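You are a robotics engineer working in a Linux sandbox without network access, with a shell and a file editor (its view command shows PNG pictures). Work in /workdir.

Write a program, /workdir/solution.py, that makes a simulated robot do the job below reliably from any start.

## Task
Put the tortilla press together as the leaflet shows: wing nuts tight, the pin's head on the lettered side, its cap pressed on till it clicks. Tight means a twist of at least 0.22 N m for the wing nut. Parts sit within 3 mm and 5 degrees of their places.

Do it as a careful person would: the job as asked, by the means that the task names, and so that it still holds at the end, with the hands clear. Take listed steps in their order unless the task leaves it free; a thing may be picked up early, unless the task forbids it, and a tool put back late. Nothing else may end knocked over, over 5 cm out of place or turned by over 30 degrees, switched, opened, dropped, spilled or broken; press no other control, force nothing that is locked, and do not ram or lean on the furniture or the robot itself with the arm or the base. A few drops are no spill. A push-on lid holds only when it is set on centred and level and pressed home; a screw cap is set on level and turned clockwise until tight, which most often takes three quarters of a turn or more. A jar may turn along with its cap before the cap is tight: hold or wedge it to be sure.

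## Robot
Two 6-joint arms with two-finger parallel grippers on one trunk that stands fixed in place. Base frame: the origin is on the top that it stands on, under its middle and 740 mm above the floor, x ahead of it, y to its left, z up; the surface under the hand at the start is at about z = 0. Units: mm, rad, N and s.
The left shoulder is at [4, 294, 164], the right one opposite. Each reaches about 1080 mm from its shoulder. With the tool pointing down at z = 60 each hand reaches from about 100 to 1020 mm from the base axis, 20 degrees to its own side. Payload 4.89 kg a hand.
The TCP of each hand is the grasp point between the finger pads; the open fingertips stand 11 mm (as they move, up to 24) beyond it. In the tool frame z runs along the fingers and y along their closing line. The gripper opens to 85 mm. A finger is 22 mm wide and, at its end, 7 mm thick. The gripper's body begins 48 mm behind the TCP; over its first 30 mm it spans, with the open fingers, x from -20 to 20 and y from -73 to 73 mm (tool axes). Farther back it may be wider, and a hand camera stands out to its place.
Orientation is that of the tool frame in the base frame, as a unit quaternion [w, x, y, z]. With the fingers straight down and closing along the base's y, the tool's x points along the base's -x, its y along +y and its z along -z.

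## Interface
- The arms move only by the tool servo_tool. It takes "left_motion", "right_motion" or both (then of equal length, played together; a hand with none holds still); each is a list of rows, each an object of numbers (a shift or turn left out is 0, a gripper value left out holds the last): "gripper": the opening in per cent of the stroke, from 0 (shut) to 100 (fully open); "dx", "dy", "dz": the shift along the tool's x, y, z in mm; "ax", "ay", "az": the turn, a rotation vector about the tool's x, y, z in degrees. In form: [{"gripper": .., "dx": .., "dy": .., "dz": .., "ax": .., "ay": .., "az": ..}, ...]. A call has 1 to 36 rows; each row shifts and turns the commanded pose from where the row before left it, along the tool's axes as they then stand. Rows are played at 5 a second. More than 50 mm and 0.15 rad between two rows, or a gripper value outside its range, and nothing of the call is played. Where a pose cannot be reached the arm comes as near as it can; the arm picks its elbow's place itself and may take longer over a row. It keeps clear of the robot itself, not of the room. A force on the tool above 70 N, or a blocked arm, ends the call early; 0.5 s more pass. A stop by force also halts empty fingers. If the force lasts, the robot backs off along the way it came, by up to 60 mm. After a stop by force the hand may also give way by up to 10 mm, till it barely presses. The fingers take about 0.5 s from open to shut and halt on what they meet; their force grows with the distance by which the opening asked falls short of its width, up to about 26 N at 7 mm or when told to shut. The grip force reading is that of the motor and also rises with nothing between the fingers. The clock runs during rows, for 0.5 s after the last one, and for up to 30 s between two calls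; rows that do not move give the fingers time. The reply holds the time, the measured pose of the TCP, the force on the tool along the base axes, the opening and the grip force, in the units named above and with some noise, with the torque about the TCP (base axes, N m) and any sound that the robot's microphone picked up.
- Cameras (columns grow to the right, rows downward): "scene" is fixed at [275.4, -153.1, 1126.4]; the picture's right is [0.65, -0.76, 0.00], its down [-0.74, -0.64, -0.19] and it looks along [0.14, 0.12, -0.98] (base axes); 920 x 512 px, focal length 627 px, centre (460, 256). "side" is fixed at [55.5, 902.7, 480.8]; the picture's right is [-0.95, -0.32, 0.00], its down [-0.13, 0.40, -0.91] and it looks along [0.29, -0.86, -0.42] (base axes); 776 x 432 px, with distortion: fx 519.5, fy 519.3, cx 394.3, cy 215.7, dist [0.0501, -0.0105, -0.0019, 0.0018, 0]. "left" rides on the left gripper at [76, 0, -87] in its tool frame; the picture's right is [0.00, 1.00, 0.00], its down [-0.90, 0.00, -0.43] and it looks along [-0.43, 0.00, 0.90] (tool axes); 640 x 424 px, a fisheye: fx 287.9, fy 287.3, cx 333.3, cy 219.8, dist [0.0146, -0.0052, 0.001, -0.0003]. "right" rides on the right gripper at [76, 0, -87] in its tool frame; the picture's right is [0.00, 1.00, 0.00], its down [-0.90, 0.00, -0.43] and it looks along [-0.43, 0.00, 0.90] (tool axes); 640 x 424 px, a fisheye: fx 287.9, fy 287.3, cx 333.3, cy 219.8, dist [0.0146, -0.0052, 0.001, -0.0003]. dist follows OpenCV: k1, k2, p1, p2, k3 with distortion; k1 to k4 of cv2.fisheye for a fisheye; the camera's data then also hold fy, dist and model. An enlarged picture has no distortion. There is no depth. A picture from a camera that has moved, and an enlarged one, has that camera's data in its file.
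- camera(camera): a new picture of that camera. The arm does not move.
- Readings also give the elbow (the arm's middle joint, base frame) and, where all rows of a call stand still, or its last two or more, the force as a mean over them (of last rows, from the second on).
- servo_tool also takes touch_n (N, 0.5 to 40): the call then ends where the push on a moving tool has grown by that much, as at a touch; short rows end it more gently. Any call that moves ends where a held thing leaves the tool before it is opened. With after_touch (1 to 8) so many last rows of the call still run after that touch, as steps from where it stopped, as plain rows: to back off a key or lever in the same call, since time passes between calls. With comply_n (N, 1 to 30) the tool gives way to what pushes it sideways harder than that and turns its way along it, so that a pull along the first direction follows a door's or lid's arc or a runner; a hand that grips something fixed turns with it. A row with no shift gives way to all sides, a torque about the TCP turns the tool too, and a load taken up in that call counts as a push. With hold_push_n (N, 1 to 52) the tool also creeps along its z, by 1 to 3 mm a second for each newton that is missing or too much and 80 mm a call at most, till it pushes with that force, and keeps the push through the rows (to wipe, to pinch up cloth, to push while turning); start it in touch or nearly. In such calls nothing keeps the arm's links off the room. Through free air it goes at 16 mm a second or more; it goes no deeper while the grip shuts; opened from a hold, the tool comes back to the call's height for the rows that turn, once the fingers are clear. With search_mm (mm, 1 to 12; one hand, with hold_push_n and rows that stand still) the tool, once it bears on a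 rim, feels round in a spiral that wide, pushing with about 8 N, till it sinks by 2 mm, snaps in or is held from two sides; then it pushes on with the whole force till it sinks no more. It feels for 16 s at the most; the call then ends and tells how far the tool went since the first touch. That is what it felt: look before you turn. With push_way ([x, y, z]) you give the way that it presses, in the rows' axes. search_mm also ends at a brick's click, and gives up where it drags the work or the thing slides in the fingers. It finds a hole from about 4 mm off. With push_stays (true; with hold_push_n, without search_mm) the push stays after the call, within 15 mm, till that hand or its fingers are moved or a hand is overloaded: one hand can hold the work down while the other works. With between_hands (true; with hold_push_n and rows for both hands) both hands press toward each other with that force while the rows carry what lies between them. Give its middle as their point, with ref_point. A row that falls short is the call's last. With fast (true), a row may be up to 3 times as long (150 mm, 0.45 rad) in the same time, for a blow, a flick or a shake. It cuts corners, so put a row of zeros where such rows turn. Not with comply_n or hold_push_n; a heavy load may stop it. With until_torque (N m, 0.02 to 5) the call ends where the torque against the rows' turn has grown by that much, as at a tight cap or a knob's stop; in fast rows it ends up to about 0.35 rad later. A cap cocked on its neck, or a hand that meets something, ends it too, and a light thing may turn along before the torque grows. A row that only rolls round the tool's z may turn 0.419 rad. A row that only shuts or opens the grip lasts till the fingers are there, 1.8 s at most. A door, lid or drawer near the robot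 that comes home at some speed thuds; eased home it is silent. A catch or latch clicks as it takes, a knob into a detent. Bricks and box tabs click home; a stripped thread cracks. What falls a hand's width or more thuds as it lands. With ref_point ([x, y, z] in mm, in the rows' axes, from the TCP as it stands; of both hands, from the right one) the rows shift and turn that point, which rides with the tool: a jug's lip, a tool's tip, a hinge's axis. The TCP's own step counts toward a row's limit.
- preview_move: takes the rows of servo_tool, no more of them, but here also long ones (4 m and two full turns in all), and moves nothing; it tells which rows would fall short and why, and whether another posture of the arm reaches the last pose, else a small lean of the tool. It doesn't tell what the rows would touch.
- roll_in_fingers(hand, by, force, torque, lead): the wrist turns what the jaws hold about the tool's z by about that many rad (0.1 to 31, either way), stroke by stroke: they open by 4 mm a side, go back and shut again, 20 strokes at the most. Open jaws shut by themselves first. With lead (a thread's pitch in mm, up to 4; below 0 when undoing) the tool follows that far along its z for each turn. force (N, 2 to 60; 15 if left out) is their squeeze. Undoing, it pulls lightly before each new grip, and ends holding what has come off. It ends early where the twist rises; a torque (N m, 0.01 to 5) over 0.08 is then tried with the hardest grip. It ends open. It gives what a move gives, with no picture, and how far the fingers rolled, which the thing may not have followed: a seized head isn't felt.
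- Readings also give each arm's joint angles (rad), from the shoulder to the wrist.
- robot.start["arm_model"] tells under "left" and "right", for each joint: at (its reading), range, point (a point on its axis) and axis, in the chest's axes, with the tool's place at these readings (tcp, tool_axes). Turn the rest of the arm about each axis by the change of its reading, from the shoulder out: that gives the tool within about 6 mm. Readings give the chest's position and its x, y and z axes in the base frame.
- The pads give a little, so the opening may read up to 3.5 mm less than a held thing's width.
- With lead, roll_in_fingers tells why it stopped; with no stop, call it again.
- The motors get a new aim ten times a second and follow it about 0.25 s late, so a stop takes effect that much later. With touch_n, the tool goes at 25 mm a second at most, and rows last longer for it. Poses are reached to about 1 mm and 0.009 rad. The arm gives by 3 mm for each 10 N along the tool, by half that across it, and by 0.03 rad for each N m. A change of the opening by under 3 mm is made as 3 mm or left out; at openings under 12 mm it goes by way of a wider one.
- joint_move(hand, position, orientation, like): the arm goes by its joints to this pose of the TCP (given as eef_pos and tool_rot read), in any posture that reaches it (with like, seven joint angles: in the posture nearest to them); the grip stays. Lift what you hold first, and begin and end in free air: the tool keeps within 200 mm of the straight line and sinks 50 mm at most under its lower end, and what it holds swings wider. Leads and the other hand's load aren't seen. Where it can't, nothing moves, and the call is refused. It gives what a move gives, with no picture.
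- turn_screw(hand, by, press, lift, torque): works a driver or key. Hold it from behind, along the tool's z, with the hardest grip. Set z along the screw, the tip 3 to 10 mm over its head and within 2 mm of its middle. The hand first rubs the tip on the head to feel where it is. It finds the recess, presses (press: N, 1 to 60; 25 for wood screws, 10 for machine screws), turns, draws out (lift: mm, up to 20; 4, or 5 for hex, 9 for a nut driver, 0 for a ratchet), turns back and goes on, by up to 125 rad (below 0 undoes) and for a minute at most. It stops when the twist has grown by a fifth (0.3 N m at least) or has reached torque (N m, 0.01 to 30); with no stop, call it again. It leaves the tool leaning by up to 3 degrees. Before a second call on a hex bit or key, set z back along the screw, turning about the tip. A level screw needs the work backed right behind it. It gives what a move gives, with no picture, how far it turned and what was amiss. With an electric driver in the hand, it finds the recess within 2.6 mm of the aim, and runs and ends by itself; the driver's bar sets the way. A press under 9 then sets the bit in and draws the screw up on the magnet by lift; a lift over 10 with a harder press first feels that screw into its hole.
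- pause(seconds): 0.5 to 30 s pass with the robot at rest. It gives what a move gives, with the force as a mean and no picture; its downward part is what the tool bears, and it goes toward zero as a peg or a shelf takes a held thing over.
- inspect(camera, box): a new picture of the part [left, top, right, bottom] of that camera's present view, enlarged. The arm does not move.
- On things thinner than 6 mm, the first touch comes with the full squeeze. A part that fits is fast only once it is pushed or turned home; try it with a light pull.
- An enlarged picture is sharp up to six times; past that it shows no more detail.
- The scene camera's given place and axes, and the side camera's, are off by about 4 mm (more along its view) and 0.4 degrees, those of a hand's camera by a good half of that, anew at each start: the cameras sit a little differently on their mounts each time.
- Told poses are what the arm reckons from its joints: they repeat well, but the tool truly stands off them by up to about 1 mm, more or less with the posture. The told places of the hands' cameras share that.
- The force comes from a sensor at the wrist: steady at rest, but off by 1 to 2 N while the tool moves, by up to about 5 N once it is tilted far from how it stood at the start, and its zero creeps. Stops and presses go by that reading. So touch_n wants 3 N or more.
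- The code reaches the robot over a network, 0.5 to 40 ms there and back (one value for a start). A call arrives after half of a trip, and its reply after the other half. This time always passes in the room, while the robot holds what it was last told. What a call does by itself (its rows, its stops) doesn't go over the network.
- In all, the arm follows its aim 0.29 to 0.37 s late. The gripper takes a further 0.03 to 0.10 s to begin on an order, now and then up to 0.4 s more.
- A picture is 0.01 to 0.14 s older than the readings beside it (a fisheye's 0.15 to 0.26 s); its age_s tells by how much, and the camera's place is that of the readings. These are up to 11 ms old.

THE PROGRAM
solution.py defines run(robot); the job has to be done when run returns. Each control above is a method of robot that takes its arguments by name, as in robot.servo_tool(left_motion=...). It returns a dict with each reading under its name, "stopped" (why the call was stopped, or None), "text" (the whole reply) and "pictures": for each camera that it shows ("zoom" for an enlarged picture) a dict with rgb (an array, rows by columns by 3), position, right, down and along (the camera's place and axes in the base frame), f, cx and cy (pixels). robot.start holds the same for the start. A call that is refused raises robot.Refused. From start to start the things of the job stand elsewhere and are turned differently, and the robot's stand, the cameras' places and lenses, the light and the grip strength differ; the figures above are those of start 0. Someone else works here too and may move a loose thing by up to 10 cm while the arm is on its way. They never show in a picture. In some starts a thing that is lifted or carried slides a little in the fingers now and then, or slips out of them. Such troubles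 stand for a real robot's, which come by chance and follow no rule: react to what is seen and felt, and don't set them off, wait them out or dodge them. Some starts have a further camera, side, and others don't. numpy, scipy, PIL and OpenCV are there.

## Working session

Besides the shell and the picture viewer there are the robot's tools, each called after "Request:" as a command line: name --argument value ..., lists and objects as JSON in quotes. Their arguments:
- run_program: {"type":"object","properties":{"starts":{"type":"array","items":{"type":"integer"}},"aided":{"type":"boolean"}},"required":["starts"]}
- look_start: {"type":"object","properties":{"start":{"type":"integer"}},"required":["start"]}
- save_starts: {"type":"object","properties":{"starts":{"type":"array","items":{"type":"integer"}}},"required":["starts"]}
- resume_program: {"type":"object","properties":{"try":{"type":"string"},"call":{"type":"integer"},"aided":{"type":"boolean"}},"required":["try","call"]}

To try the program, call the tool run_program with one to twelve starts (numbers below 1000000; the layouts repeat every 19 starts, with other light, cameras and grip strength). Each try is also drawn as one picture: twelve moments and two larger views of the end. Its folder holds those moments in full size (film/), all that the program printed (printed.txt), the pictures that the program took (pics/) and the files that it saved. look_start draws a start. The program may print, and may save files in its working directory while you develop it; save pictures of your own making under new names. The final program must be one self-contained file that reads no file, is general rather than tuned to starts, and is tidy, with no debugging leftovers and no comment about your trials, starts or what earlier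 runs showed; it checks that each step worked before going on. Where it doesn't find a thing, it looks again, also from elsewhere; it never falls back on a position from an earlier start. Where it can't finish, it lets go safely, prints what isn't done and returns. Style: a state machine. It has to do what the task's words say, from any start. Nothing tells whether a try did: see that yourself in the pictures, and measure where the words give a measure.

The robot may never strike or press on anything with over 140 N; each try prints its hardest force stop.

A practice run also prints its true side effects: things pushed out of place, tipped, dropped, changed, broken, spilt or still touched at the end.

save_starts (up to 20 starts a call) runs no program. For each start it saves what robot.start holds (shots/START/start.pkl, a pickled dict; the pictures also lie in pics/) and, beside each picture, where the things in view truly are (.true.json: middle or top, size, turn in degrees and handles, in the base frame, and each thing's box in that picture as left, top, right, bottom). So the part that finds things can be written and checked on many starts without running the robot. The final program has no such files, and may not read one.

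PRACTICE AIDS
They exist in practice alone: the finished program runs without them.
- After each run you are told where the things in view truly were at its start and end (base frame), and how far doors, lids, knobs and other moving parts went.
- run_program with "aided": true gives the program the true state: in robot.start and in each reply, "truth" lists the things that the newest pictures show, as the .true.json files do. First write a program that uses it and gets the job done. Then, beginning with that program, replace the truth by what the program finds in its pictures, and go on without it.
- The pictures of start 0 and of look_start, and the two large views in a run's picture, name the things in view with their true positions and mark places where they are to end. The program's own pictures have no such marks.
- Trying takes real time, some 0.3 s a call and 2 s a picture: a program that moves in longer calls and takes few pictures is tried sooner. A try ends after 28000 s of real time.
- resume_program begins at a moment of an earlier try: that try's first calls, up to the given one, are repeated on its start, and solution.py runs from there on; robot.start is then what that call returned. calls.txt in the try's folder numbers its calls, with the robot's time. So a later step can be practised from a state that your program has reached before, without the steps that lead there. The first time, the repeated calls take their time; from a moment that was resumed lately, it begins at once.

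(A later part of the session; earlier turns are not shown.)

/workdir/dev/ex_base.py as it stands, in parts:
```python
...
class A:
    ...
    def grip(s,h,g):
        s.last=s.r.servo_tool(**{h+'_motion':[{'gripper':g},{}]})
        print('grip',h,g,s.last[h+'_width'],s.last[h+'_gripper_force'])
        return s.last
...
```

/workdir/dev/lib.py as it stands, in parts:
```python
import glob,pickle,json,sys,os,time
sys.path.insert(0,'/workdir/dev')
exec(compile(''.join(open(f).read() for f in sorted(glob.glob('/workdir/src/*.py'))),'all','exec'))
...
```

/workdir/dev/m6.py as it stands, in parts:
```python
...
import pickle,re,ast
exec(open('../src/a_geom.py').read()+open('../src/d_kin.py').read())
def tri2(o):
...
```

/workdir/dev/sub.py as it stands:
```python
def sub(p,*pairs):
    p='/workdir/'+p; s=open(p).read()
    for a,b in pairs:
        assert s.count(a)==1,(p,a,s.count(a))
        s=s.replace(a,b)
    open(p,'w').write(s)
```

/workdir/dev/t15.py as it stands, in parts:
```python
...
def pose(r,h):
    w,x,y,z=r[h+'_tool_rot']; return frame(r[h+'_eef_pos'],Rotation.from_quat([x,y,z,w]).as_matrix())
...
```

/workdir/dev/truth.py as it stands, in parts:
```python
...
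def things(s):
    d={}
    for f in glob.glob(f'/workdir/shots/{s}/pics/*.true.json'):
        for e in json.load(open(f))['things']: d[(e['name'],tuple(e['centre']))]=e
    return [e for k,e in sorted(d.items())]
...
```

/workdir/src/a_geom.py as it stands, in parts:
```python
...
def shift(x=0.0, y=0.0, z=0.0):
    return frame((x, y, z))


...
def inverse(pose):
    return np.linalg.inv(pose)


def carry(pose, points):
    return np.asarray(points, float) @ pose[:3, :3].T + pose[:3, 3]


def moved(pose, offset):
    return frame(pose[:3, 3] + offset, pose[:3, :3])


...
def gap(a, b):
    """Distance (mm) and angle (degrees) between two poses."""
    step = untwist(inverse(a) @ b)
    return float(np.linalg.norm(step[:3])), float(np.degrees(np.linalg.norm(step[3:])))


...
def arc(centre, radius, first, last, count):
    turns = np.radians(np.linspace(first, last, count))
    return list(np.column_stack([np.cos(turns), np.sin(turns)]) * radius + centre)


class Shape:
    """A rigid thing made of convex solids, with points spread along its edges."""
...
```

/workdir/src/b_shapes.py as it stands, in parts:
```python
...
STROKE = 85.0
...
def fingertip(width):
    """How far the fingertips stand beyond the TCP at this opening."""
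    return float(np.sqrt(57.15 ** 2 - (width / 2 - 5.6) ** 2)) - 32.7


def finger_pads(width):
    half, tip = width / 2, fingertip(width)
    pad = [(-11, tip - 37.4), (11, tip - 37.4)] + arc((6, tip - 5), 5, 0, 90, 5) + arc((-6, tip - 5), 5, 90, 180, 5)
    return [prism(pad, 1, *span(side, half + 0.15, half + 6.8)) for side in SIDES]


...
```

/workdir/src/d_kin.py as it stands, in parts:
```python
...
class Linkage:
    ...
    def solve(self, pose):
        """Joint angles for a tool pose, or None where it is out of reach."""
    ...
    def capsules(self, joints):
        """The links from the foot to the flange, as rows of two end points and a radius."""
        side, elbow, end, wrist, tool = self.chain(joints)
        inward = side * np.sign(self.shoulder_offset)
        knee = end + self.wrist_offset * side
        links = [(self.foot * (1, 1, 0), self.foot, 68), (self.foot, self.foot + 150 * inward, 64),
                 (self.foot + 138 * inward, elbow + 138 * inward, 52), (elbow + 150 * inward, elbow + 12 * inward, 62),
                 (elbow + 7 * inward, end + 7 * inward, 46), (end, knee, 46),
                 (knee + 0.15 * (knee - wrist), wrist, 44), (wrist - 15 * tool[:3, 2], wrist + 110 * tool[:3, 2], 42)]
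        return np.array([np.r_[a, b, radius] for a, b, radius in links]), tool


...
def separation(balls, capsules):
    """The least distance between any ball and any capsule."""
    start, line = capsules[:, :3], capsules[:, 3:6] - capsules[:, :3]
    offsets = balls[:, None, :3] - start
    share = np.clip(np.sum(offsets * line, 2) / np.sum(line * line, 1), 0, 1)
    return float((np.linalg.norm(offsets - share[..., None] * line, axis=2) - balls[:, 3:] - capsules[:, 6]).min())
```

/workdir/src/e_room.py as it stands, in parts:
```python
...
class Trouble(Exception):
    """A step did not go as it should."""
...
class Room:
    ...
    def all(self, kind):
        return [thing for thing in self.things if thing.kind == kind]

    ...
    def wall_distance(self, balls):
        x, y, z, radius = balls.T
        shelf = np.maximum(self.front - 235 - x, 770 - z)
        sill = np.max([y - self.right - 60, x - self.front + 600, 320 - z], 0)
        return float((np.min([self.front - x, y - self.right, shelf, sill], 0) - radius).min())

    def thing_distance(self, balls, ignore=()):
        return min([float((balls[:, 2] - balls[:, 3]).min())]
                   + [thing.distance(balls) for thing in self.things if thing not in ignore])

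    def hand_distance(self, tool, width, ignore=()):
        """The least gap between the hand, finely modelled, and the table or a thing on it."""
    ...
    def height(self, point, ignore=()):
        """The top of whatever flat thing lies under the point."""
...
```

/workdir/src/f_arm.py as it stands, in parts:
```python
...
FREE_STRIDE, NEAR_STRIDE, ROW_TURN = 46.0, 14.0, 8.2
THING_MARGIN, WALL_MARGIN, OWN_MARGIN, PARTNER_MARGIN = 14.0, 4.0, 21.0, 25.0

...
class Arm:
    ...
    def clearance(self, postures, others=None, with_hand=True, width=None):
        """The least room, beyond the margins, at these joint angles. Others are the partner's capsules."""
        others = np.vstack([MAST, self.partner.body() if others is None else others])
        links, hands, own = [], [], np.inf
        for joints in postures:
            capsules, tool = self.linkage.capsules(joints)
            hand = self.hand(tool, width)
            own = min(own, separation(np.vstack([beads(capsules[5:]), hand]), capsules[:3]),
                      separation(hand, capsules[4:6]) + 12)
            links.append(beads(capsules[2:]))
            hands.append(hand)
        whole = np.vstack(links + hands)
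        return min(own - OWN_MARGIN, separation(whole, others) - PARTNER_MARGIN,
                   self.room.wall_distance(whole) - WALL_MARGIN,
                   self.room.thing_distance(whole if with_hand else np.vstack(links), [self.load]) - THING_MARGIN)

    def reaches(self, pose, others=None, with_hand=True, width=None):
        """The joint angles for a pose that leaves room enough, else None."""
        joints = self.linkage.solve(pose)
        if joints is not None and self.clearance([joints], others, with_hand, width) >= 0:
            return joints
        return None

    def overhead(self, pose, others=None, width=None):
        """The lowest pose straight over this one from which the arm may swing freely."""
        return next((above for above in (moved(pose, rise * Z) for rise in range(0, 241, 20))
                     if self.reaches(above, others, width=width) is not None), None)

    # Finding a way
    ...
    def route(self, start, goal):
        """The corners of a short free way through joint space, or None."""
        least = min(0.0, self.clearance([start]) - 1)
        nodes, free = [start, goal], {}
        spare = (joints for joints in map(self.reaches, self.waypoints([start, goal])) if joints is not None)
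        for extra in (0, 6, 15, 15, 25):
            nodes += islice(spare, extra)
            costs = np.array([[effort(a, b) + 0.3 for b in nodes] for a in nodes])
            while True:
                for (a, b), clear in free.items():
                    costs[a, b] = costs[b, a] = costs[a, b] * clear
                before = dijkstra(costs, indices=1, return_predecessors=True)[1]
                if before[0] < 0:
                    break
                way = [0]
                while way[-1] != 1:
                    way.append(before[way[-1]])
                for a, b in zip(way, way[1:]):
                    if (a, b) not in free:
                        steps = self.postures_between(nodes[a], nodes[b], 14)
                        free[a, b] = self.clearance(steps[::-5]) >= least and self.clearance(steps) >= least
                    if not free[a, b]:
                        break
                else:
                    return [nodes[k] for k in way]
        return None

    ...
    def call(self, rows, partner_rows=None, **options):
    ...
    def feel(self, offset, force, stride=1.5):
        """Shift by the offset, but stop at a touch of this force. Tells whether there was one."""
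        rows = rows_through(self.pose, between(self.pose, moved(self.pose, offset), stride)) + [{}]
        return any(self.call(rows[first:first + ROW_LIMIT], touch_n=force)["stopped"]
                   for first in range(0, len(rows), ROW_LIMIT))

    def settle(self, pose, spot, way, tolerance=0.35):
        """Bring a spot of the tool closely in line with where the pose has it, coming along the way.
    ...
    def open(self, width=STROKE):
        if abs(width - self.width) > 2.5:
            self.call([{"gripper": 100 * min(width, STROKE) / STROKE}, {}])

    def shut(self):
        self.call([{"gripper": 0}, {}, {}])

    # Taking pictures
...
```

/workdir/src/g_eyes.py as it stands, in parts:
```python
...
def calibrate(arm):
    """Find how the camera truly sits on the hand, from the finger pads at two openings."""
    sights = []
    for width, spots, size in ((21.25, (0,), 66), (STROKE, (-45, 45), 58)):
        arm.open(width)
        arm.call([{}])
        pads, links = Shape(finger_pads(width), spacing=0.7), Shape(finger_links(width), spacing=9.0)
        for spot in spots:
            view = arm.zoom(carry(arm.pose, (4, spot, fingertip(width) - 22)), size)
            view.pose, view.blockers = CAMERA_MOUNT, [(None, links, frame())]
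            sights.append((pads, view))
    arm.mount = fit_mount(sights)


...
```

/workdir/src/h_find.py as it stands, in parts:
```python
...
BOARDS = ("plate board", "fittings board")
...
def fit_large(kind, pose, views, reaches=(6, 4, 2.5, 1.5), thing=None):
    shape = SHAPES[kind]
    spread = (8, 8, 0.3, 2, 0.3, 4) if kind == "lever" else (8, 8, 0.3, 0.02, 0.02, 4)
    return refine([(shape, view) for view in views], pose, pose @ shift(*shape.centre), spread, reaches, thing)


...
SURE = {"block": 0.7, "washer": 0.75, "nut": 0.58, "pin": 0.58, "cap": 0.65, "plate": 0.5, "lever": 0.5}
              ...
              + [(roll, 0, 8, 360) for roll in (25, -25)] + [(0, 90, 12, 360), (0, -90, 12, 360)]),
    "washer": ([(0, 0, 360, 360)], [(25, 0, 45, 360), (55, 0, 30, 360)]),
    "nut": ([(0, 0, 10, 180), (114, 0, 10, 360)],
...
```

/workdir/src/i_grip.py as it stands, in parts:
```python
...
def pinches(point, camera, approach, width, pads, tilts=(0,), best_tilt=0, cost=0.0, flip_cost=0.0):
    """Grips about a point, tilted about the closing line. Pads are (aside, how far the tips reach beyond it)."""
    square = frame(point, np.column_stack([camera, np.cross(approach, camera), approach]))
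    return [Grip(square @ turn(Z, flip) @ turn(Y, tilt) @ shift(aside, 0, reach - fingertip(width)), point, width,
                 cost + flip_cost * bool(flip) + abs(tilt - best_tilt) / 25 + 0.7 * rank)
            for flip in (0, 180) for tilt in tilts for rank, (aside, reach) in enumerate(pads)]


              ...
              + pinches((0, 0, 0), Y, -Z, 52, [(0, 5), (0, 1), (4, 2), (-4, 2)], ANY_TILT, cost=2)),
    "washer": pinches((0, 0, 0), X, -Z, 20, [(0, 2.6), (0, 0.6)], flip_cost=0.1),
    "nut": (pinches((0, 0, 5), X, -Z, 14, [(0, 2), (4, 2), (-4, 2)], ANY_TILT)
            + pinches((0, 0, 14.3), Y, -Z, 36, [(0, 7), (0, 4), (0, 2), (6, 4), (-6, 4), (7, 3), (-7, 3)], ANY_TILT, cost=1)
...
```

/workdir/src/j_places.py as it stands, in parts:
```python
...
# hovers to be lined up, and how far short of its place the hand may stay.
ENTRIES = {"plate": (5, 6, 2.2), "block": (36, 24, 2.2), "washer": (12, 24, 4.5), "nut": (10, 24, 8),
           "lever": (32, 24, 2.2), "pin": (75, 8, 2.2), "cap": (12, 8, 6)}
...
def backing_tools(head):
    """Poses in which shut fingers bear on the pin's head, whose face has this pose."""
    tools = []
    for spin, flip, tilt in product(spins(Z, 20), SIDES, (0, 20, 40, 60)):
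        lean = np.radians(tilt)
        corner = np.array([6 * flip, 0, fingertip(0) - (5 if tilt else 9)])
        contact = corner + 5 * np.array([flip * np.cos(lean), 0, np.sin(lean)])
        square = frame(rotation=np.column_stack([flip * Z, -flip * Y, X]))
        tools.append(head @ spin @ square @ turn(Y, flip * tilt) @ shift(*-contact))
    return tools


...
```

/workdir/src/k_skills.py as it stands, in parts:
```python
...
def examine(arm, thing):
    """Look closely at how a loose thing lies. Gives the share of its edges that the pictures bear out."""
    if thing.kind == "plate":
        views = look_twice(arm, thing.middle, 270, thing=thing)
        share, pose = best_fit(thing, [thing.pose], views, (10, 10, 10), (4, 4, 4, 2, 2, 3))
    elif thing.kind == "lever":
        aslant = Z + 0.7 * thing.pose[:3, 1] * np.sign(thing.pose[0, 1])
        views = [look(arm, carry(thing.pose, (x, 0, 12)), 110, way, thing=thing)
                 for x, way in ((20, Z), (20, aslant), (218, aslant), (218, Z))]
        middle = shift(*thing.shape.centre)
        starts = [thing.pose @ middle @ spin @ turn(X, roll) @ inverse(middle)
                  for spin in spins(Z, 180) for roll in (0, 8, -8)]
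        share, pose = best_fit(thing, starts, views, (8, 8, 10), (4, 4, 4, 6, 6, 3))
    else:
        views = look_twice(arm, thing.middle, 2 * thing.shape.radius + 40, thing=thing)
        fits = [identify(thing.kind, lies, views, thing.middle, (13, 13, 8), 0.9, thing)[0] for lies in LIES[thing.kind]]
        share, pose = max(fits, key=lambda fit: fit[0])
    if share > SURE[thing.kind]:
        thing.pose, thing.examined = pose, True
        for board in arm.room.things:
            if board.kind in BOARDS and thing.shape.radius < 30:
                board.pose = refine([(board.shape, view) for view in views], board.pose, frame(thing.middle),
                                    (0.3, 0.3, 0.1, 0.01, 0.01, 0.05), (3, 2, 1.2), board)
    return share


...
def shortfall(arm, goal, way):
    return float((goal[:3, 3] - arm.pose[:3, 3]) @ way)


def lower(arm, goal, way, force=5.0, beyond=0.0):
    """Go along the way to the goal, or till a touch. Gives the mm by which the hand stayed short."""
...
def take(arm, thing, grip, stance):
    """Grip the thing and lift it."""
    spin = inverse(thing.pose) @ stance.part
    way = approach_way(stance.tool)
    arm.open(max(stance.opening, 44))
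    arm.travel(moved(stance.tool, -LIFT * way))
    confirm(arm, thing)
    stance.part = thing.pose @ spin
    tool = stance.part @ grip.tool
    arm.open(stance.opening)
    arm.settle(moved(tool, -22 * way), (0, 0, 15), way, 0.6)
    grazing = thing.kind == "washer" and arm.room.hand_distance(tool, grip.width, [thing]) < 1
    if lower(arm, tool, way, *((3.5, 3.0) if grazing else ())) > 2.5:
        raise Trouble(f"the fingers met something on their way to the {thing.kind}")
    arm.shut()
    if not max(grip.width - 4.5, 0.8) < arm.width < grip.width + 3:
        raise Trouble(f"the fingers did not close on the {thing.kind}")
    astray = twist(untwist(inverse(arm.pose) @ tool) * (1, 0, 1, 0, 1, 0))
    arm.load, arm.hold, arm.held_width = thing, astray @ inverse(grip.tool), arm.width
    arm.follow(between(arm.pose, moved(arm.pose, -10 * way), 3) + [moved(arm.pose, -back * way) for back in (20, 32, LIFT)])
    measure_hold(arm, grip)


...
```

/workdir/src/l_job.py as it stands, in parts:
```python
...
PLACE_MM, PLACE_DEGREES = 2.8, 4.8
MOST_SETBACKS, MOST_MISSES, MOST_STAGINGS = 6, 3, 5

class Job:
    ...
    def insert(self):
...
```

```bash
cd /workdir && cp -r src src_ctx6 && cat > /tmp/e1.py <<'EOF'
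import sys; sys.path.insert(0,'/workdir/dev')
from sub import sub
sub('src/f_arm.py',
('THING_MARGIN, WALL_MARGIN, OWN_MARGIN, PARTNER_MARGIN = 14.0, 4.0, 21.0, 25.0',
 'THING_MARGIN, WALL_MARGIN, OWN_MARGIN, PARTNER_MARGIN = 14.0, 10.0, 21.0, 25.0'),
('''        """The least room, beyond the margins, at these joint angles. Others are the partner's capsules."""''',
 '''        """The room beyond the margins at these joint angles: to the arm itself, its partner, the walls, the things.

        Others are the partner's capsules.
        """'''),
('''        return min(own - OWN_MARGIN, separation(whole, others) - PARTNER_MARGIN,
                   self.room.wall_distance(whole) - WALL_MARGIN,
                   self.room.thing_distance(whole if with_hand else np.vstack(links), [self.load]) - THING_MARGIN)
''','''        things = self.room.thing_distance(whole if with_hand else np.vstack(links), [self.load])
        return np.array([own - OWN_MARGIN, separation(whole, others) - PARTNER_MARGIN,
                         self.room.wall_distance(whole) - WALL_MARGIN, things - THING_MARGIN])
'''),
('self.clearance([joints], others, with_hand, width) >= 0:','self.clearance([joints], others, with_hand, width).min() >= 0:'),
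('''        return next((above for above in (moved(pose, rise * Z) for rise in range(0, 241, 20))
                     if self.reaches(above, others, width=width) is not None), None)
''','''        least = None
        for above in (moved(pose, rise * Z) for rise in range(0, 241, 20)):
            joints = self.linkage.solve(above)
            if joints is None:
                break
            room_left = self.clearance([joints], others, width=width)
            if room_left.min() >= 0:
                return above
            least = np.minimum(room_left[:3], 0) - 1 if least is None else least
            if (room_left[:3] < least).any():
                break
        return None
'''),
('least = min(0.0, self.clearance([start]) - 1)','least = np.minimum(0, self.clearance([start]) - 1)'),
('free[a, b] = self.clearance(steps[::-5]) >= least and self.clearance(steps) >= least',
 'free[a, b] = all((self.clearance(some) >= least).all() for some in (steps[::-5], steps))'),
('''    def shut(self):
        self.call([{"gripper": 0}, {}, {}])
''','''    def shut(self, stops=()):
        """Shut the fingers, by way of these openings."""
        self.call([row for width in (*stops, 0) for row in ({"gripper": 100 * width / STROKE}, {})] + [{}])
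'''))
sub('src/d_kin.py',('(wrist - 15 * tool[:3, 2], wrist + 110 * tool[:3, 2], 42)]','(wrist - 26 * tool[:3, 2], wrist + 110 * tool[:3, 2], 43)]'))
sub('src/b_shapes.py',
('''def finger_pads(width):
    half, tip = width / 2, fingertip(width)
    pad = [(-11, tip - 37.4), (11, tip - 37.4)] + arc((6, tip - 5), 5, 0, 90, 5) + arc((-6, tip - 5), 5, 90, 180, 5)
''','''def finger_pads(width, rounded=False):
    """The pads look rounded, but meet things with square corners."""
    half, tip = width / 2, fingertip(width)
    end = arc((6, tip - 5), 5, 0, 90, 5) + arc((-6, tip - 5), 5, 90, 180, 5) if rounded else [(11, tip), (-11, tip)]
    pad = [(-11, tip - 37.4), (11, tip - 37.4)] + end
'''))
sub('src/g_eyes.py',('Shape(finger_pads(width), spacing=0.7)','Shape(finger_pads(width, rounded=True), spacing=0.7)'))
sub('src/j_places.py',
('''        lean = np.radians(tilt)
        corner = np.array([6 * flip, 0, fingertip(0) - (5 if tilt else 9)])
        contact = corner + 5 * np.array([flip * np.cos(lean), 0, np.sin(lean)])
''','''        contact = np.array([11 * flip, 0, fingertip(0) - (0 if tilt else 9)])
'''),
('"plate": (5, 6, 2.2)','"plate": (6, 6, 6)'),
('''    if share > SURE[thing.kind]:
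        thing.pose, thing.examined = pose, True
''','''    if share > SURE[thing.kind]:
        flat = shift(*pose[:2, 3], arm.room.height(pose[:3, 3]) + 1)
        lies_flat = thing.kind == "washer" and abs(pose[2, 2]) > 0.99 and gap(pose, flat)[0] < 2.5
        thing.pose, thing.examined = flat if lies_flat else pose, True
'''))
sub('src/i_grip.py',
('''    "washer": pinches((0, 0, 0), X, -Z, 20, [(0, 2.6), (0, 0.6)], flip_cost=0.1),
''','''    "washer": (pinches((0, 0, 0), X, -Z, 20, [(0, 2.6)], flip_cost=0.1)
               + pinches((0, 0, 0), X, -Z, 20, [(9.3, 3.3), (11.4, 1.8)], (62,), 62, cost=2, flip_cost=np.inf)),
'''))
sub('src/h_find.py',
('''    spread = (8, 8, 0.3, 2, 0.3, 4) if kind == "lever" else (8, 8, 0.3, 0.02, 0.02, 4)''',
 '''    spread = (8, 8, 0.3, 2, 0.3, 4) if kind == "lever" else (8, 8, 0.01 if kind in BOARDS else 0.3, 0.02, 0.02, 4)'''),
('[(25, 0, 45, 360), (55, 0, 30, 360)]),','[(25, 0, 45, 360), (55, 0, 30, 360), (85, 0, 15, 360)]),'))
sub('src/l_job.py',('MOST_SETBACKS, MOST_MISSES, MOST_STAGINGS = 6, 3, 5','MOST_SETBACKS, MOST_MISSES, MOST_STAGINGS = 12, 3, 6'))
EOF
python3 /tmp/e1.py && cat dev/t10.py && grep -n "clearance(" -r src dev/*.py | grep -v "def clearance" && sed -n 120,217p src/a_geom.py
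```

```text
Traceback (most recent call last):
  File "/tmp/e1.py", line 55, in <module>
    sub('src/j_places.py',
    ~~~^^^^^^^^^^^^^^^^^^^
  File "/workdir/dev/sub.py", line 4, in sub
    assert s.count(a)==1,(p,a,s.count(a))
           ^^^^^^^^^^^^^
AssertionError: ('/workdir/src/j_places.py', '    if share > SURE[thing.kind]:\n        thing.pose, thing.examined = pose, True\n', 0)
```

```bash
cd /workdir && cat src/c_vision.py && cat dev/build.sh && ls dev
```

```text
# ---------------------------------------------------------------- fitting shapes to pictures

DIRECTIONS = 8


def tones(rgb, blur):
    """Logarithmic brightness, redness and yellowness."""
    level = np.log(cv2.GaussianBlur(rgb.astype(np.float32), (0, 0), blur) + 12)
    return np.dstack([level.mean(2), 1.5 * (level[..., 0] - level[..., 1]), level[..., 1] - level[..., 2]])


def edge_maps(image, window=11):
    """Contrast of the crisp edges across each direction, and the level of the grain."""
    gx, gy = cv2.Sobel(image, -1, 1, 0, scale=1 / 8), cv2.Sobel(image, -1, 0, 1, scale=1 / 8)
    xx, xy, yy = (gx * gx).sum(2), (gx * gy).sum(2), (gy * gy).sum(2)
    maps = []
    for t in np.arange(DIRECTIONS) * np.pi / DIRECTIONS:
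        across = float(np.cos(t) ** 2) * xx + float(np.sin(2 * t)) * xy + float(np.sin(t) ** 2) * yy
        sharp = np.sqrt(np.maximum(0, across - 1.5 * (xx + yy - across)))
        maps.append(cv2.morphologyEx(sharp, cv2.MORPH_TOPHAT, np.ones((window, window), np.uint8)))
    return np.array(maps), float(np.sqrt(np.median(xx + yy)))


def direction_bins(normals):
    return np.round(np.arctan2(normals[:, 1], normals[:, 0]) * DIRECTIONS / np.pi).astype(int) % DIRECTIONS


def fisheye_pixels(lens, points):
    """Where points, given in the camera's frame, lie in its wide picture."""
    slant = np.arctan2(np.linalg.norm(points[..., :2], axis=-1, keepdims=True), points[..., 2:])
    bent = slant * (1 + sum(k * slant ** (2 * n + 2) for n, k in enumerate(lens["dist"])))
    return unit(points[..., :2]) * bent * (lens["f"], lens["fy"]) + (lens["cx"], lens["cy"])


class View:
    """An enlarged picture with its camera's pose and what may stand in the way.

    The blockers are (thing or None, shape, pose) as they stood then, the fingers first.
    """

    def __init__(self, picture, pose, blockers, capsules):
        self.rgb, self.pose, self.blockers, self.capsules = picture["rgb"], pose, blockers, capsules
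        self.focal = picture["f"]
        self.centre = np.array([picture["cx"], picture["cy"]]) - 0.5
        self.size = np.array(self.rgb.shape[1::-1])

    @cached_property
    def tones(self):
        return tones(self.rgb, 1.2)

    @cached_property
    def edges(self):
        return edge_maps(self.tones)

    @cached_property
    def robot_mask(self):
        """Where the robot's own links and fingers stand in the picture."""
        _, fingers, tool = self.blockers[0]
        mask = self.silhouette(fingers.solids, tool, 2)
        for *middle, radius in beads(self.capsules):
            depth = carry(inverse(self.pose), middle)[2]
            if depth > 2 * radius:
                slant = np.linalg.norm(middle - self.pose[:3, 3]) / depth
                cv2.circle(mask, self.project(middle).astype(int), int((radius + 22) * slant * self.scale(middle)), 1, -1)
        return mask

    def silhouette(self, solids, pose, grow=0.0):
        """Where the solids, grown by so many mm, stand in the picture."""
        mask = np.zeros(self.size[::-1], np.uint8)
        for solid in solids:
            corners = carry(pose, solid.corners)
            if carry(inverse(self.pose), corners)[:, 2].min() > 15:
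                hull = cv2.convexHull(np.round(self.project(corners)).astype(np.int32))
                cv2.fillConvexPoly(mask, hull, 1)
                cv2.polylines(mask, [hull], True, 1, 1 + round(2 * grow * self.scale(corners.mean(0))))
        return mask

    def contains(self, pixels):
        return ((pixels > 3) & (pixels < self.size - 4)).all(-1)

    def colours(self, points, thing=None):
        """The tones at those of the points that are in sight."""
        pixels = np.round(self.project(points)).astype(int)
        seen = self.contains(pixels) & ~self.covered(points, thing)
        return self.tones[pixels[seen, 1], pixels[seen, 0]]

    def strength(self, contrast):
        grain = self.edges[1]
        return np.clip((contrast - 0.8 * grain) / (0.004 + 1.5 * grain), 0, 1)

    def project(self, points):
        local = carry(inverse(self.pose), points)
        return local[..., :2] / np.maximum(local[..., 2:], 1e-3) * self.focal + self.centre

    def scale(self, point):
        """Pixels to a mm at this point."""
        return self.focal / max(carry(inverse(self.pose), point)[2], 20.0)

    def mind(self, things):
        """Take the things as blockers, a little low so that none hides what lies on it."""
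        self.blockers[1:] = [(thing, thing.shape, moved(thing.pose, -2 * Z)) for thing in things]

    def covered(self, points, thing):
        """Which of the points are hidden by anything but this thing."""
        hidden = np.zeros(len(points), bool)
        for owner, shape, pose in self.blockers:
            if owner is None or owner is not thing:
                back = inverse(pose)
                hidden |= shape.hides(carry(back, points), carry(back, self.pose[:3, 3]), 0.5)
        return hidden

    def outline(self, shape, pose, thing=None, blocked=True):
        """The shape's edge points in sight: index, pixel and direction across the edge."""
        index = shape.outline(carry(inverse(pose), self.pose[:3, 3]))
        points = carry(pose, shape.points[index])
        pixels = self.project(points)
        along = self.project(points + 0.1 * shape.tangents[index] @ pose[:3, :3].T) - pixels
        keep = self.contains(pixels) & (np.linalg.norm(along, axis=1) > 0.03 * self.scale(carry(pose, shape.centre)))
        if blocked:
            keep[keep] = ~self.covered(points[keep], thing)
        return index[keep], pixels[keep], unit(along[keep])[:, ::-1] * (1, -1)

    def nearest_edges(self, pixels, normals, reach):
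        """Offset (px) to the likeliest edge across each point, and its strength."""
        steps = np.arange(-reach - 1, reach + 2)
        stack = self.edges[0].reshape(-1, self.size[0])
        rows = direction_bins(normals)[:, None] * self.size[1]
        profile = 0
        for aside in (-2, 0, 2):
            spots = (pixels + aside * normals[:, ::-1] * (1, -1))[:, None] + steps[:, None] * normals[:, None]
            spots = np.clip(spots, 0, self.size - 1.01)
            profile = profile + cv2.remap(stack, spots[..., 0].astype(np.float32),
                                          (spots[..., 1] + rows).astype(np.float32), cv2.INTER_LINEAR) / 3
        before, middle, after = profile[:, :-2], profile[:, 1:-1], profile[:, 2:]
        peaks = np.where((middle >= after) & (middle > before), middle, 0)
        merit = (self.strength(peaks) + 0.3 * peaks / (peaks + 0.03)) * np.exp(-(steps[1:-1] / reach) ** 2)
        pick = np.arange(len(pixels)), merit.argmax(1)
        curve = np.minimum(before[pick] - 2 * middle[pick] + after[pick], -1e-9)
        offset = steps[1:-1][pick[1]] + np.clip(0.5 * (before[pick] - after[pick]) / curve, -0.5, 0.5)
        return offset, self.strength(peaks[pick])


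def refine(sights, pose, pivot, spread, reaches=(2.5, 1.5, 1.0, 0.6), thing=None, prior=None):
    """Move the pose till the edges of each (shape, view) lie on those of the picture.

    The spread says how far, in mm and degrees about the pivot's axes, it may stray from the prior.
    """
    prior = pose if prior is None else prior
    stiffness = 1 / np.r_[spread[:3], np.radians(spread[3:])] ** 2
    back = inverse(pivot)
    for reach in reaches:
        slopes, misses, trust = [], [], []
        for shape, view in sights:
            index, pixels, normals = view.outline(shape, pose, thing)
            if len(index) < 4:
                continue
            points = carry(back @ pose, shape.points[index])
            scale = view.scale(carry(pivot, points.mean(0)))
            offset, strength = view.nearest_edges(pixels, normals, max(3, round(reach * scale)))
            moves = [np.tile(axis, (len(points), 1)) for axis in (X, Y, Z)]
            moves += [np.cross(axis, points) for axis in (X, Y, Z)]
            slopes.append(np.column_stack(
                [np.sum((view.project(carry(pivot, points + 1e-3 * move)) - pixels) * normals, 1) for move in moves])
                / (1e-3 * scale))
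            misses.append(offset / scale)
            weights = shape.weights[index]
            trust.append(strength * weights * 1500 / max(weights.sum(), 60))
        if not slopes:
            break
        slopes, misses, trust = np.vstack(slopes), np.concatenate(misses), np.concatenate(trust)
        strayed = untwist(back @ pose @ inverse(prior) @ pivot)
        step = np.zeros(6)
        for width in reach * np.array([1, 0.7, 0.5, 0.4, 0.35, 0.35]):
            weighted = slopes.T * trust / (1 + ((slopes @ step - misses) / width) ** 2) ** 2
            step = np.linalg.solve(weighted @ slopes + np.diag(stiffness), weighted @ misses - stiffness * strayed)
        pose = pivot @ twist(step) @ back @ pose
    return pose


def support(shape, pose, views, thing=None, slack=0.35):
    """The share of the shape's edges in sight that the pictures bear out."""
    found, total = 0.0, 5.0
    for view in views:
        index, pixels, normals = view.outline(shape, pose, thing)
        if len(index):
            width = max(1.3, slack * view.scale(carry(pose, shape.points[index].mean(0))))
            offset, strength = view.nearest_edges(pixels, normals, int(1.5 * width + 2))
            found += shape.weights[index] @ (strength * np.exp(-(offset / width) ** 4))
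            total += shape.weights[index].sum()
    return found / total


def slide(shape, poses, views, reach, thing=None, grid=0.8):
    """Shift each pose, all about the same middle, to where it matches best; best ones first."""
    middle = carry(poses[0], shape.centre)
    offsets = np.stack(np.meshgrid(*[np.arange(-round(r / grid / k), round(r / grid / k) + 1) * grid * k
                                     for r, k in zip(reach, (1, 1, 2))]), -1).reshape(-1, 3)
    tables = []
    for view in views:
        zoom = min(1.0, 1 / (grid * view.scale(middle)))
        cells = np.round((view.project(middle + offsets) - view.project(middle)) * zoom).astype(int)
        border = int(np.abs(cells).max()) + 1
        kernel = np.ones((2 * round(0.7 / zoom) + 1,) * 2, np.uint8)
        maps = [cv2.resize(cv2.dilate(view.strength(cv2.blur(m, (3, 3))), kernel), None, fx=zoom, fy=zoom,
                           interpolation=cv2.INTER_AREA) for m in view.edges[0]]
        maps = np.pad([cv2.GaussianBlur(m, (0, 0), 0.7) for m in maps], ((0, 0), (border,) * 2, (border,) * 2))
        windows = np.lib.stride_tricks.sliding_window_view(maps, (2 * border + 1,) * 2, (1, 2))
        tables.append((view, zoom, cells + border, windows))
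    ranked = []
    for pose in poses:
        found, total = np.zeros(len(offsets)), 5.0
        for view, zoom, cells, windows in tables:
            index, pixels, normals = view.outline(shape, pose, thing, blocked=len(poses) == 1)
            some = slice(None, None, len(index) // 150 + 1)
            x, y = np.minimum((pixels[some] + 0.5) * zoom, np.array(windows.shape[2:0:-1]) - 1).astype(int).T
            weights = shape.weights[index[some]].astype(np.float32) * some.step
            table = np.tensordot(weights, windows[direction_bins(normals[some]), y, x], 1)
            found += table[cells[:, 1], cells[:, 0]]
            total += weights.sum()
        best = found.argmax()
        ranked.append((found[best] / total, moved(pose, offsets[best])))
    return [pose for _, pose in sorted(ranked, key=lambda entry: -entry[0])]
#!/bin/bash
# usage: build.sh [dev tail file]   (no argument: the final program)
cd /workdir
if [ -z "$1" ]; then cat src/*.py > solution.py; else cat src/*.py dev/harness.py "$@" > solution.py; fi
python3 -c "import ast;ast.parse(open('solution.py').read())" && wc -l solution.py
brief.sh
build.sh
calls.py
e1.py
e2.py
ex1.py
ex2.py
ex3.py
ex4.py
ex_base.py
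fake.py
harness.py
lib.py
m1.py
m2.py
m3.py
m4.py
m5.py
m6.py
m7.py
meas.py
mk.py
mont.py
near.py
par.pkl
par.sh
par2.pkl
show.py
sub.py
t1.py
t10.py
t11.py
t12.py
t13.py
t14.py
t15.py
t16.py
t17.py
t18.py
t19.py
t2.py
t20.py
t21.py
t22.py
t23.py
t3.py
t4.py
t5.py
t6.py
t7.py
t8.py
t9.py
truth.py
w.sh
x1.py
x2.py
x3.py
```

```bash
cd /workdir && grep -n "if share > SURE\[thing.kind\]" -A3 src/*.py | cat -A | head -12; grep -n "^def examine" src/*.py; cat dev/t10.py; cat dev/harness.py
```

```text
src/k_skills.py:42:    if share > SURE[thing.kind]:$
src/k_skills.py-43-        thing.pose, thing.examined = pose, True$
src/k_skills.py-44-        for board in arm.room.things:$
src/k_skills.py-45-            if board.kind in BOARDS and thing.shape.radius < 30:$
--$
src/l_job.py:326:        if share > SURE[thing.kind] - 0.1 and self.sits_right(pose):$
src/l_job.py-327-            thing.pose = pose$
src/l_job.py-328-            return self.tick_off$
src/l_job.py-329-        if examine(arm, thing) < SURE[thing.kind]:$
src/k_skills.py:25:def examine(arm, thing):
from fake import *
import lib
g=load(); globals().update({k:v for k,v in g.items() if not k.startswith('__')})
cv2.setNumThreads(1)
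def scene(s):
    d=DATA[s]; tap,room,arms=setup(Fake(s))
    th,room.front,room.right=pickle.load(open(f'/tmp/room{s}.pkl','rb'))
    room.things=[Thing(*t) for t in th if t[0] not in('base',)]+[Thing(*true_pose(truths(d,'base')[0]))]
    room.things+=[Thing(*t) for t in pickle.load(open(f'/tmp/small{s}.pkl','rb'))]
    for a,y in zip(arms,(420,-380)): a.pose=upright((346,y,450)); a.joints=a.linkage.solve(a.pose)
    return tap,room,arms
def desc(p):
    return f"{p.arm.name[0]} w{p.grip.width} g{p.grip.cost:.0f} t{p.take.cost:.1f}/{angle(p.take.tool[:3,2],-Z):.0f} p{p.put.cost:.1f}/{angle(p.put.tool[:3,2],-Z):.0f}"
if __name__=='__main__':
  for s in map(int,sys.argv[1].split(',')):
    tap,room,arms=scene(s); base=room.first('base'); used=[]; out=f'{s} '; t0=time.time()
    for pl in press_places():
        th=[t for t in room.all(pl.kind) if t not in used][0]; used.append(th)
        for k in range(3):
            p=plan_move(th,list(product(arms,[g for g in GRIPS[pl.kind] if fit_for_placing(pl.kind,g)])),lies_of(th),rate_taking,[base.pose@pl.pose@t for t in pl.twins],rate_placing(pl,room,th))
            if p: break
            q=plan_rest(arms,list(product(arms,GRIPS[th.kind])),th)
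            if not q: break
            out+=f'|STAGE{angle(q.put.part[:3,2],Z):.0f}@{q.put.part[:2,3].round()} '+desc(q); th.pose=q.put.part
            if th.kind in('nut','block') and angle(th.pose[:3,2],Z)<30: th.pose=shift(*th.pose[:3,3])@turn(Z,heading(th.pose[:3,0]))
        out+=f'|{pl.kind[:2]} '+(desc(p) if p and (p.grip.cost+p.take.cost+p.put.cost>9 or len(sys.argv)>2) else p.arm.name[0] if p else 'NONE')
        th.pose=base.pose@pl.pose
    print(out,round(time.time()-t0),flush=True)


# ================================================================ DEV HARNESS
import resource, pickle, time, traceback, sys, base64, zlib
SNAP = None
class Tap:
    def __init__(s, robot):
        s.r, s.start, s.Refused, s.n, s.last, s.calls = robot, robot.start, robot.Refused, 0, robot.start, []
        if SNAP: s.start = {**robot.start, **SNAP['start']}; s.n = SNAP['n']
        s.truth = {}
        s.see(robot.start)
    def see(s, r):
        t = r.get('truth')
        if t: s.truth = t
    def __getattr__(s, name):
        f = getattr(s.r, name)
        def call(**kw):
            s.n += 1
            r = f(**kw); s.see(r)
            if 't' in r: s.last = r
            for p in r.get('pictures', {}).values(): p['call'] = s.n
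            s.calls.append((s.n, name, kw, {k: v for k, v in r.items() if k != 'pictures'}))
            heard = [l for l in r.get('text', '').split('\n') if 'click' in l or 'thud' in l or 'crack' in l or 'sound' in l or 'heard' in l]
            if r.get('stopped') or heard: print(f"   [{s.n}] {str(r.get('stopped'))[11:70]} {heard or ''}")
            return r
        return call
_view_init = View.__init__
def _vi(self, picture, *a, **k):
    _view_init(self, picture, *a, **k); self.call = picture.get('call'); self.width = CUR.get('width', 85)
View.__init__ = _vi
CUR = {}
_picture = Arm.picture
def _pic(self, box):
    CUR['width'] = round(self.width); return _picture(self, box)
Arm.picture = _pic
def shape_key(shape):
    return next((k for k, v in SHAPES.items() if v is shape), None)
def pack(view, skip=None):
    return dict(call=view.call, pose=view.pose, f=view.focal, c=view.centre + .5, tool=view.blockers[0][2], width=view.width,
                in_hand=[(shape_key(s), p) for o, s, p in view.blockers[1:] if o is not skip], capsules=view.capsules)
LOG = []
SUP = []
_support = support
def support(shape, pose, views, *a, **k):
    q = _support(shape, pose, views, *a, **k)
    if CUR.get('on'): SUP.append((q, pose, views))
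    return q
def six(p): return untwist(p) * [1, 1, 1, 57.3, 57.3, 57.3]
def traced(name, subject):
    f = globals()[name]
    def g(*a, **k):
        CUR['on'] = True; SUP.clear(); th = subject(*a); before = th.pose.copy(); err = None
        try: r = f(*a, **k); return r
        except Trouble as e: err = e; r = None; raise
        finally:
            pose = r if name == 'locate_base' and r is not None else r[1] if name == 'best_fit' and r else th.pose
            hit = [e for e in SUP if e[1] is pose] or sorted(SUP, key=lambda e: e[0])
            if hit:
                q, pose, views = hit[-1]
                ref = shift(*(a[1].sights.mean(0) if name == 'locate_base' else th.shape.centre))
                print(f"   {name} {th.kind} q={q:.2f} moved {six(inverse(before @ ref) @ pose @ ref).round(1)} pics {[v.call for v in views]}", err or '')
                LOG.append(dict(what='fit', name=name, kind=th.kind, q=q, pose=pose, before=before, views=[pack(v, th) for v in views], n=CUR['tap'].n))
            CUR['on'] = False; SUP.clear()
    globals()[name] = g
traced('examine', lambda arm, th: th); traced('confirm', lambda arm, th: th); traced('measure_hold', lambda arm, g: arm.load); traced('locate_base', lambda b, *a: b)
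_best_fit = best_fit
traced('best_fit', lambda th, *a: th); _traced_fit = best_fit
def best_fit(*a): return _best_fit(*a) if CUR.get('on') else _traced_fit(*a)
def save(tap):
    pickle.dump(dict(log=LOG, calls=tap.calls, start={k: v for k, v in tap.start.items() if k != 'pictures'}), open('log.pkl', 'wb'))
np.set_printoptions(precision=2, suppress=True, linewidth=200)
def true_pose(e):
    kind = {'press base': 'base', 'top plate': 'plate', 'press lever': 'lever', 'lever pin': 'pin', 'bearing block': 'block', 'pin cap': 'cap',
            'wing nut': 'nut', 'press leaflet': 'leaflet'}.get(e['name'], e['name'])
    R = turn(Z, e['yaw'] + (90 if kind == 'leaflet' else 0))
    if kind == 'pin': R = R @ turn(X, -90)
    elif e['tilt'] > 30: R = R @ turn(X, e['tilt'])
    return kind, moved(R @ shift(*-SHAPES[kind].centre), e['centre'])
def setup(robot):
    tap = Tap(robot); room = Room()
    arms = [Arm(tap, n, room) for n in ('left', 'right')]
    arms[0].partner, arms[1].partner = arms[::-1]
    return tap, room, arms
def snapshot(job, tap):
    st = {k: tap.start[k] for k in ('arm_model', 'chest position')}
    st['pictures'] = {h: dict({k: v for k, v in tap.start['pictures'][h].items() if k != 'rgb'}, rgb=np.zeros((424, 640, 0), np.uint8)) for h in ('left', 'right')}
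    T = job.room.things
    return dict(n=tap.n, start=st, things=[(t.kind, t.pose, t.examined) for t in T], walls=(job.room.front, job.room.right),
                places=[T.index(p.thing) if p.thing else None for p in job.places], mounts=[a.mount for a in job.arms])
def restore(job):
    for k, p, e in SNAP['things']: job.room.things.append(Thing(k, twist(untwist(p)))); job.room.things[-1].examined = e
    job.room.front, job.room.right = SNAP['walls']
    for p, i in zip(job.places, SNAP['places']): p.thing = None if i is None else job.room.things[i]
    for a, m in zip(job.arms, SNAP['mounts']): a.mount = m
STOP_AFTER = None
class Enough(BaseException): pass
def run(robot):
    out = sys.stdout; sys.stdout = open('trace.txt', 'w')
    try: run_job(robot)
    finally: sys.stdout.close(); sys.stdout = out
    print(*[l[:150] for l in open('trace.txt').read().split('\n') if l.startswith(('setback', 'not done', 'end', 'Trace'))], sep='\n')
def run_job(robot):
    tap = CUR['tap'] = Tap(robot); job = Job(tap)
    def wrap(name):
        f = getattr(job, name)
        def g():
            if name == 'choose':
                LOG.append(dict(what='snap', snap=snapshot(job, tap))); save(tap)
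                if STOP_AFTER is not None and len(job.placed) >= STOP_AFTER: raise Enough
            print(f"{name} call {tap.n} t={tap.last.get('t', 0):.0f} cpu={time.process_time():.0f} mem={resource.getrusage(0).ru_maxrss // 1024}", job.place.name if name == 'inspect' else '', flush=True)
            r = f()
            if name == 'make_plan':
                p = job.plan; print(f"   plan {p.arm.name} staging={job.staging} w{p.grip.width} g{p.grip.cost:.1f} take {p.take.cost:.1f}/{angle(p.take.tool[:3,2],-Z):.0f}deg/o{p.take.opening} put {p.put.cost:.1f}/{angle(p.put.tool[:3,2],-Z):.0f}deg")
            if name == 'survey': print('   ', '; '.join(f'{t.kind} {t.middle.round().astype(int).tolist()}' for t in job.room.things if t not in job.placed))
            return r
        setattr(job, name, g)
    for name, f in list(vars(Job).items()):
        if callable(f) and f.__code__.co_argcount == 1 and name not in ('run',) and not name.startswith('_') and name not in NOT_STATES: wrap(name)
    if SNAP: restore(job); job.get_ready = lambda: job.choose
    try: job.run()
    except Enough: pass
    except Exception: traceback.print_exc(file=sys.stdout)
    save(tap); print('end t', tap.last.get('t'), 'calls', tap.n)
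NOT_STATES = ('count_miss',)
```

```bash
cd /workdir && cat > /tmp/e2.py <<'EOF'
import sys; sys.path.insert(0,'/workdir/dev')
from sub import sub
sub('src/j_places.py',
('''        lean = np.radians(tilt)
        corner = np.array([6 * flip, 0, fingertip(0) - (5 if tilt else 9)])
        contact = corner + 5 * np.array([flip * np.cos(lean), 0, np.sin(lean)])
''','''        contact = np.array([11 * flip, 0, fingertip(0) - (0 if tilt else 9)])
'''),
('"plate": (5, 6, 2.2)','"plate": (6, 6, 6)'))
sub('src/k_skills.py',
('''    if share > SURE[thing.kind]:
        thing.pose, thing.examined = pose, True
''','''    if share > SURE[thing.kind]:
        flat = shift(*pose[:2, 3], arm.room.height(pose[:3, 3]) + 1)
        lies_flat = thing.kind == "washer" and abs(pose[2, 2]) > 0.99 and gap(pose, flat)[0] < 2.5
        thing.pose, thing.examined = flat if lies_flat else pose, True
'''),
('''    arm.open(stance.opening)
    arm.settle(moved(tool, -22 * way), (0, 0, 15), way, 0.6)
    grazing = thing.kind == "washer" and arm.room.hand_distance(tool, grip.width, [thing]) < 1
    if lower(arm, tool, way, *((3.5, 3.0) if grazing else ())) > 2.5:
        raise Trouble(f"the fingers met something on their way to the {thing.kind}")
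    arm.shut()
''','''    # A washer that lies flat is nipped with the corners of the pads, which rest on what it lies on.
    grazing = thing.kind == "washer" and arm.room.hand_distance(tool, grip.width, [thing]) < 1
    arm.open(min(stance.opening, grip.width + 6) if grazing else stance.opening)
    arm.settle(moved(tool, -22 * way), carry(inverse(grip.tool), grip.point), way, 0.4 if grazing else 0.6)
    if grazing:
        arm.feel(way * (shortfall(arm, tool, way) + 3.5), 3.5)
    else:
        lower(arm, tool, way)
    if shortfall(arm, tool, way) > 3:
        raise Trouble(f"the fingers met something on their way to the {thing.kind}")
    arm.shut((grip.width + 0.5, grip.width - 3.2) if thing.kind == "washer" else ())
'''))
sub('src/i_grip.py',
('''    "washer": pinches((0, 0, 0), X, -Z, 20, [(0, 2.6), (0, 0.6)], flip_cost=0.1),
''','''    "washer": (pinches((0, 0, 0), X, -Z, 20, [(0, 2.6)], flip_cost=0.1)
               + pinches((0, 0, 0), X, -Z, 20, [(9.3, 3.3), (11.4, 1.8)], (62,), 62, cost=2, flip_cost=0.1)),
'''))
sub('src/h_find.py',
('''    spread = (8, 8, 0.3, 2, 0.3, 4) if kind == "lever" else (8, 8, 0.3, 0.02, 0.02, 4)''',
 '''    spread = (8, 8, 0.3, 2, 0.3, 4) if kind == "lever" else (8, 8, 0.01 if kind in BOARDS else 0.3, 0.02, 0.02, 4)'''),
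('[(25, 0, 45, 360), (55, 0, 30, 360)]),','[(25, 0, 45, 360), (55, 0, 30, 360), (85, 0, 15, 360)]),'))
sub('src/l_job.py',('MOST_SETBACKS, MOST_MISSES, MOST_STAGINGS = 6, 3, 5','MOST_SETBACKS, MOST_MISSES, MOST_STAGINGS = 12, 3, 6'))
EOF
python3 /tmp/e2.py && ls /tmp/room*.pkl /tmp/small*.pkl | wc -l && time dev/par.sh t10.py
```

```text
36
0 |pl l|bl r|bl r|wa r|wa r|STAGE0@[195.   0.] l w14 g1 t1.8/1 p1.2/0|nu r|nu r|le l w22 g7 t2.4/16 p1.1/15|pi l|ca r w20 g2 t4.2/59 p4.7/30 28
1 |pl l|bl r|bl r|wa r|wa r|nu r|nu r|le l|pi l|ca r 25
2 |pl l|bl r|bl r|wa r|wa r|nu NONE|nu r|le l|pi r|ca r w20 g2 t3.2/46 p4.8/45 56
3 |pl l|bl r|bl r|wa r|wa r|STAGE0@[ 495. -325.] r w36 g3 t2.0/1 p0.7/0|nu r|STAGE0@[ 495. -325.] r w36 g2 t1.7/15 p0.8/15|nu r|le l w22 g2 t4.5/45 p2.9/45|pi r|ca r 20
4 |pl l|bl l|bl l|wa r|wa r|STAGE0@[ 495. -400.] r w36 g2 t1.9/14 p0.8/15|nu r|nu r|le l w22 g6 t3.4/31 p1.4/30|pi l|ca r w20 g3 t12.4/44 p4.2/45 40
5 |pl l|bl r|bl r|wa r|wa r|STAGE0@[170.  25.] l w14 g2 t2.4/8 p2.6/15|nu r|nu r|le l w22 g7 t2.7/16 p1.0/15|pi l|ca r w20 g2 t2.7/46 p4.8/45 41
6 |pl l|bl r|bl r|wa r|wa r|nu r|nu r|le l|pi l w22 g2 t4.3/15 p2.3/0|ca r w20 g2 t3.2/46 p4.3/45 26
7 |pl l|bl l|STAGE90@[195.   0.] r w52 g6 t1.3/15 p0.8/15|STAGE0@[195.  75.] r w52 g4 t1.9/45 p2.5/45|bl l|wa r|wa l|STAGE0@[ 520. -400.] r w14 g1 t2.1/38 p5.5/15|nu r|STAGE0@[195.   0.] r w14 g1 t2.6/15 p2.4/15|nu l|le l|pi l|ca r w20 g1 t2.2/29 p5.7/60 43
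8 |pl l|bl r|bl r|wa r|wa r|STAGE0@[ 495. -375.] r w36 g2 t1.8/15 p0.8/15|nu r|STAGE0@[ 495. -375.] r w36 g2 t1.8/16 p0.8/15|nu r|le r|pi r w22 g3 t9.9/30 p2.2/0|ca r w20 g2 t4.4/60 p4.2/30 39
9 |pl l|bl r|STAGE15@[ 495. -475.] r w52 g4 t1.5/30 p3.0/45|bl r|wa r|wa r|nu NONE|nu r|le l w22 g7 t2.3/18 p1.4/15|STAGE96@[ 518. -514.] r w22 g2 t2.9/15 p1.0/20|pi r|ca l w20 g2 t5.0/46 p3.5/45 56
10 |pl l|STAGE90@[170.   0.] r w52 g6 t1.6/5 p0.7/0|STAGE0@[470. 350.] l w52 g4 t3.3/60 p1.4/30|bl l|bl r|wa r|wa r|nu r|nu r|le NONE|pi l|ca l w20 g3 t2.6/46 p4.1/47 39
11 |pl l|bl r|bl r|wa r|wa r|STAGE0@[ 470. -225.] r w36 g2 t1.8/15 p0.8/15|nu r|nu l|le l|pi l|ca r w20 g2 t4.0/59 p4.6/30 23
12 |pl l|bl r|bl r|wa r|wa r|nu r|STAGE0@[ 495. -350.] r w36 g2 t1.8/15 p0.8/15|nu r|le l w22 g8 t2.7/30 p1.6/30|pi l w22 g2 t4.1/15 p2.7/0|ca r w20 g2 t3.3/46 p4.4/45 28
13 |pl l|bl r|bl r|wa r|wa r|nu r|nu r|le l|pi l|ca r w20 g2 t4.4/59 p4.6/30 32
14 |pl l|bl l|bl r|wa r|wa r|nu r|nu r|le l w22 g7 t7.0/20 p1.1/15|pi l|ca l w20 g3 t2.8/45 p4.1/47 28
15 |pl l|STAGE0@[ 495. -300.] r w52 g4 t3.1/33 p1.2/30|bl r|bl r|wa r|wa r|nu r|STAGE0@[ 470. -275.] r w36 g2 t2.9/30 p1.6/30|nu r|le l w22 g8 t6.5/45 p2.4/45|pi l|ca l 28
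16 |pl l|bl r|STAGE90@[ 545. -375.] r w52 g8 t2.6/30 p1.4/30|STAGE0@[ 470. -400.] r w52 g4 t2.0/45 p2.2/45|bl r|wa r|wa r|STAGE0@[ 470. -225.] r w14 g1 t3.1/16 p2.4/15|nu r|nu r|le l|pi l|ca r 27
18 |pl l|bl r|bl l|wa r|wa r|nu l|nu r|le l|pi l|ca r w20 g2 t3.2/46 p4.7/45 19
real	5m19.212s
user	9m56.073s
sys	0m0.290s
```

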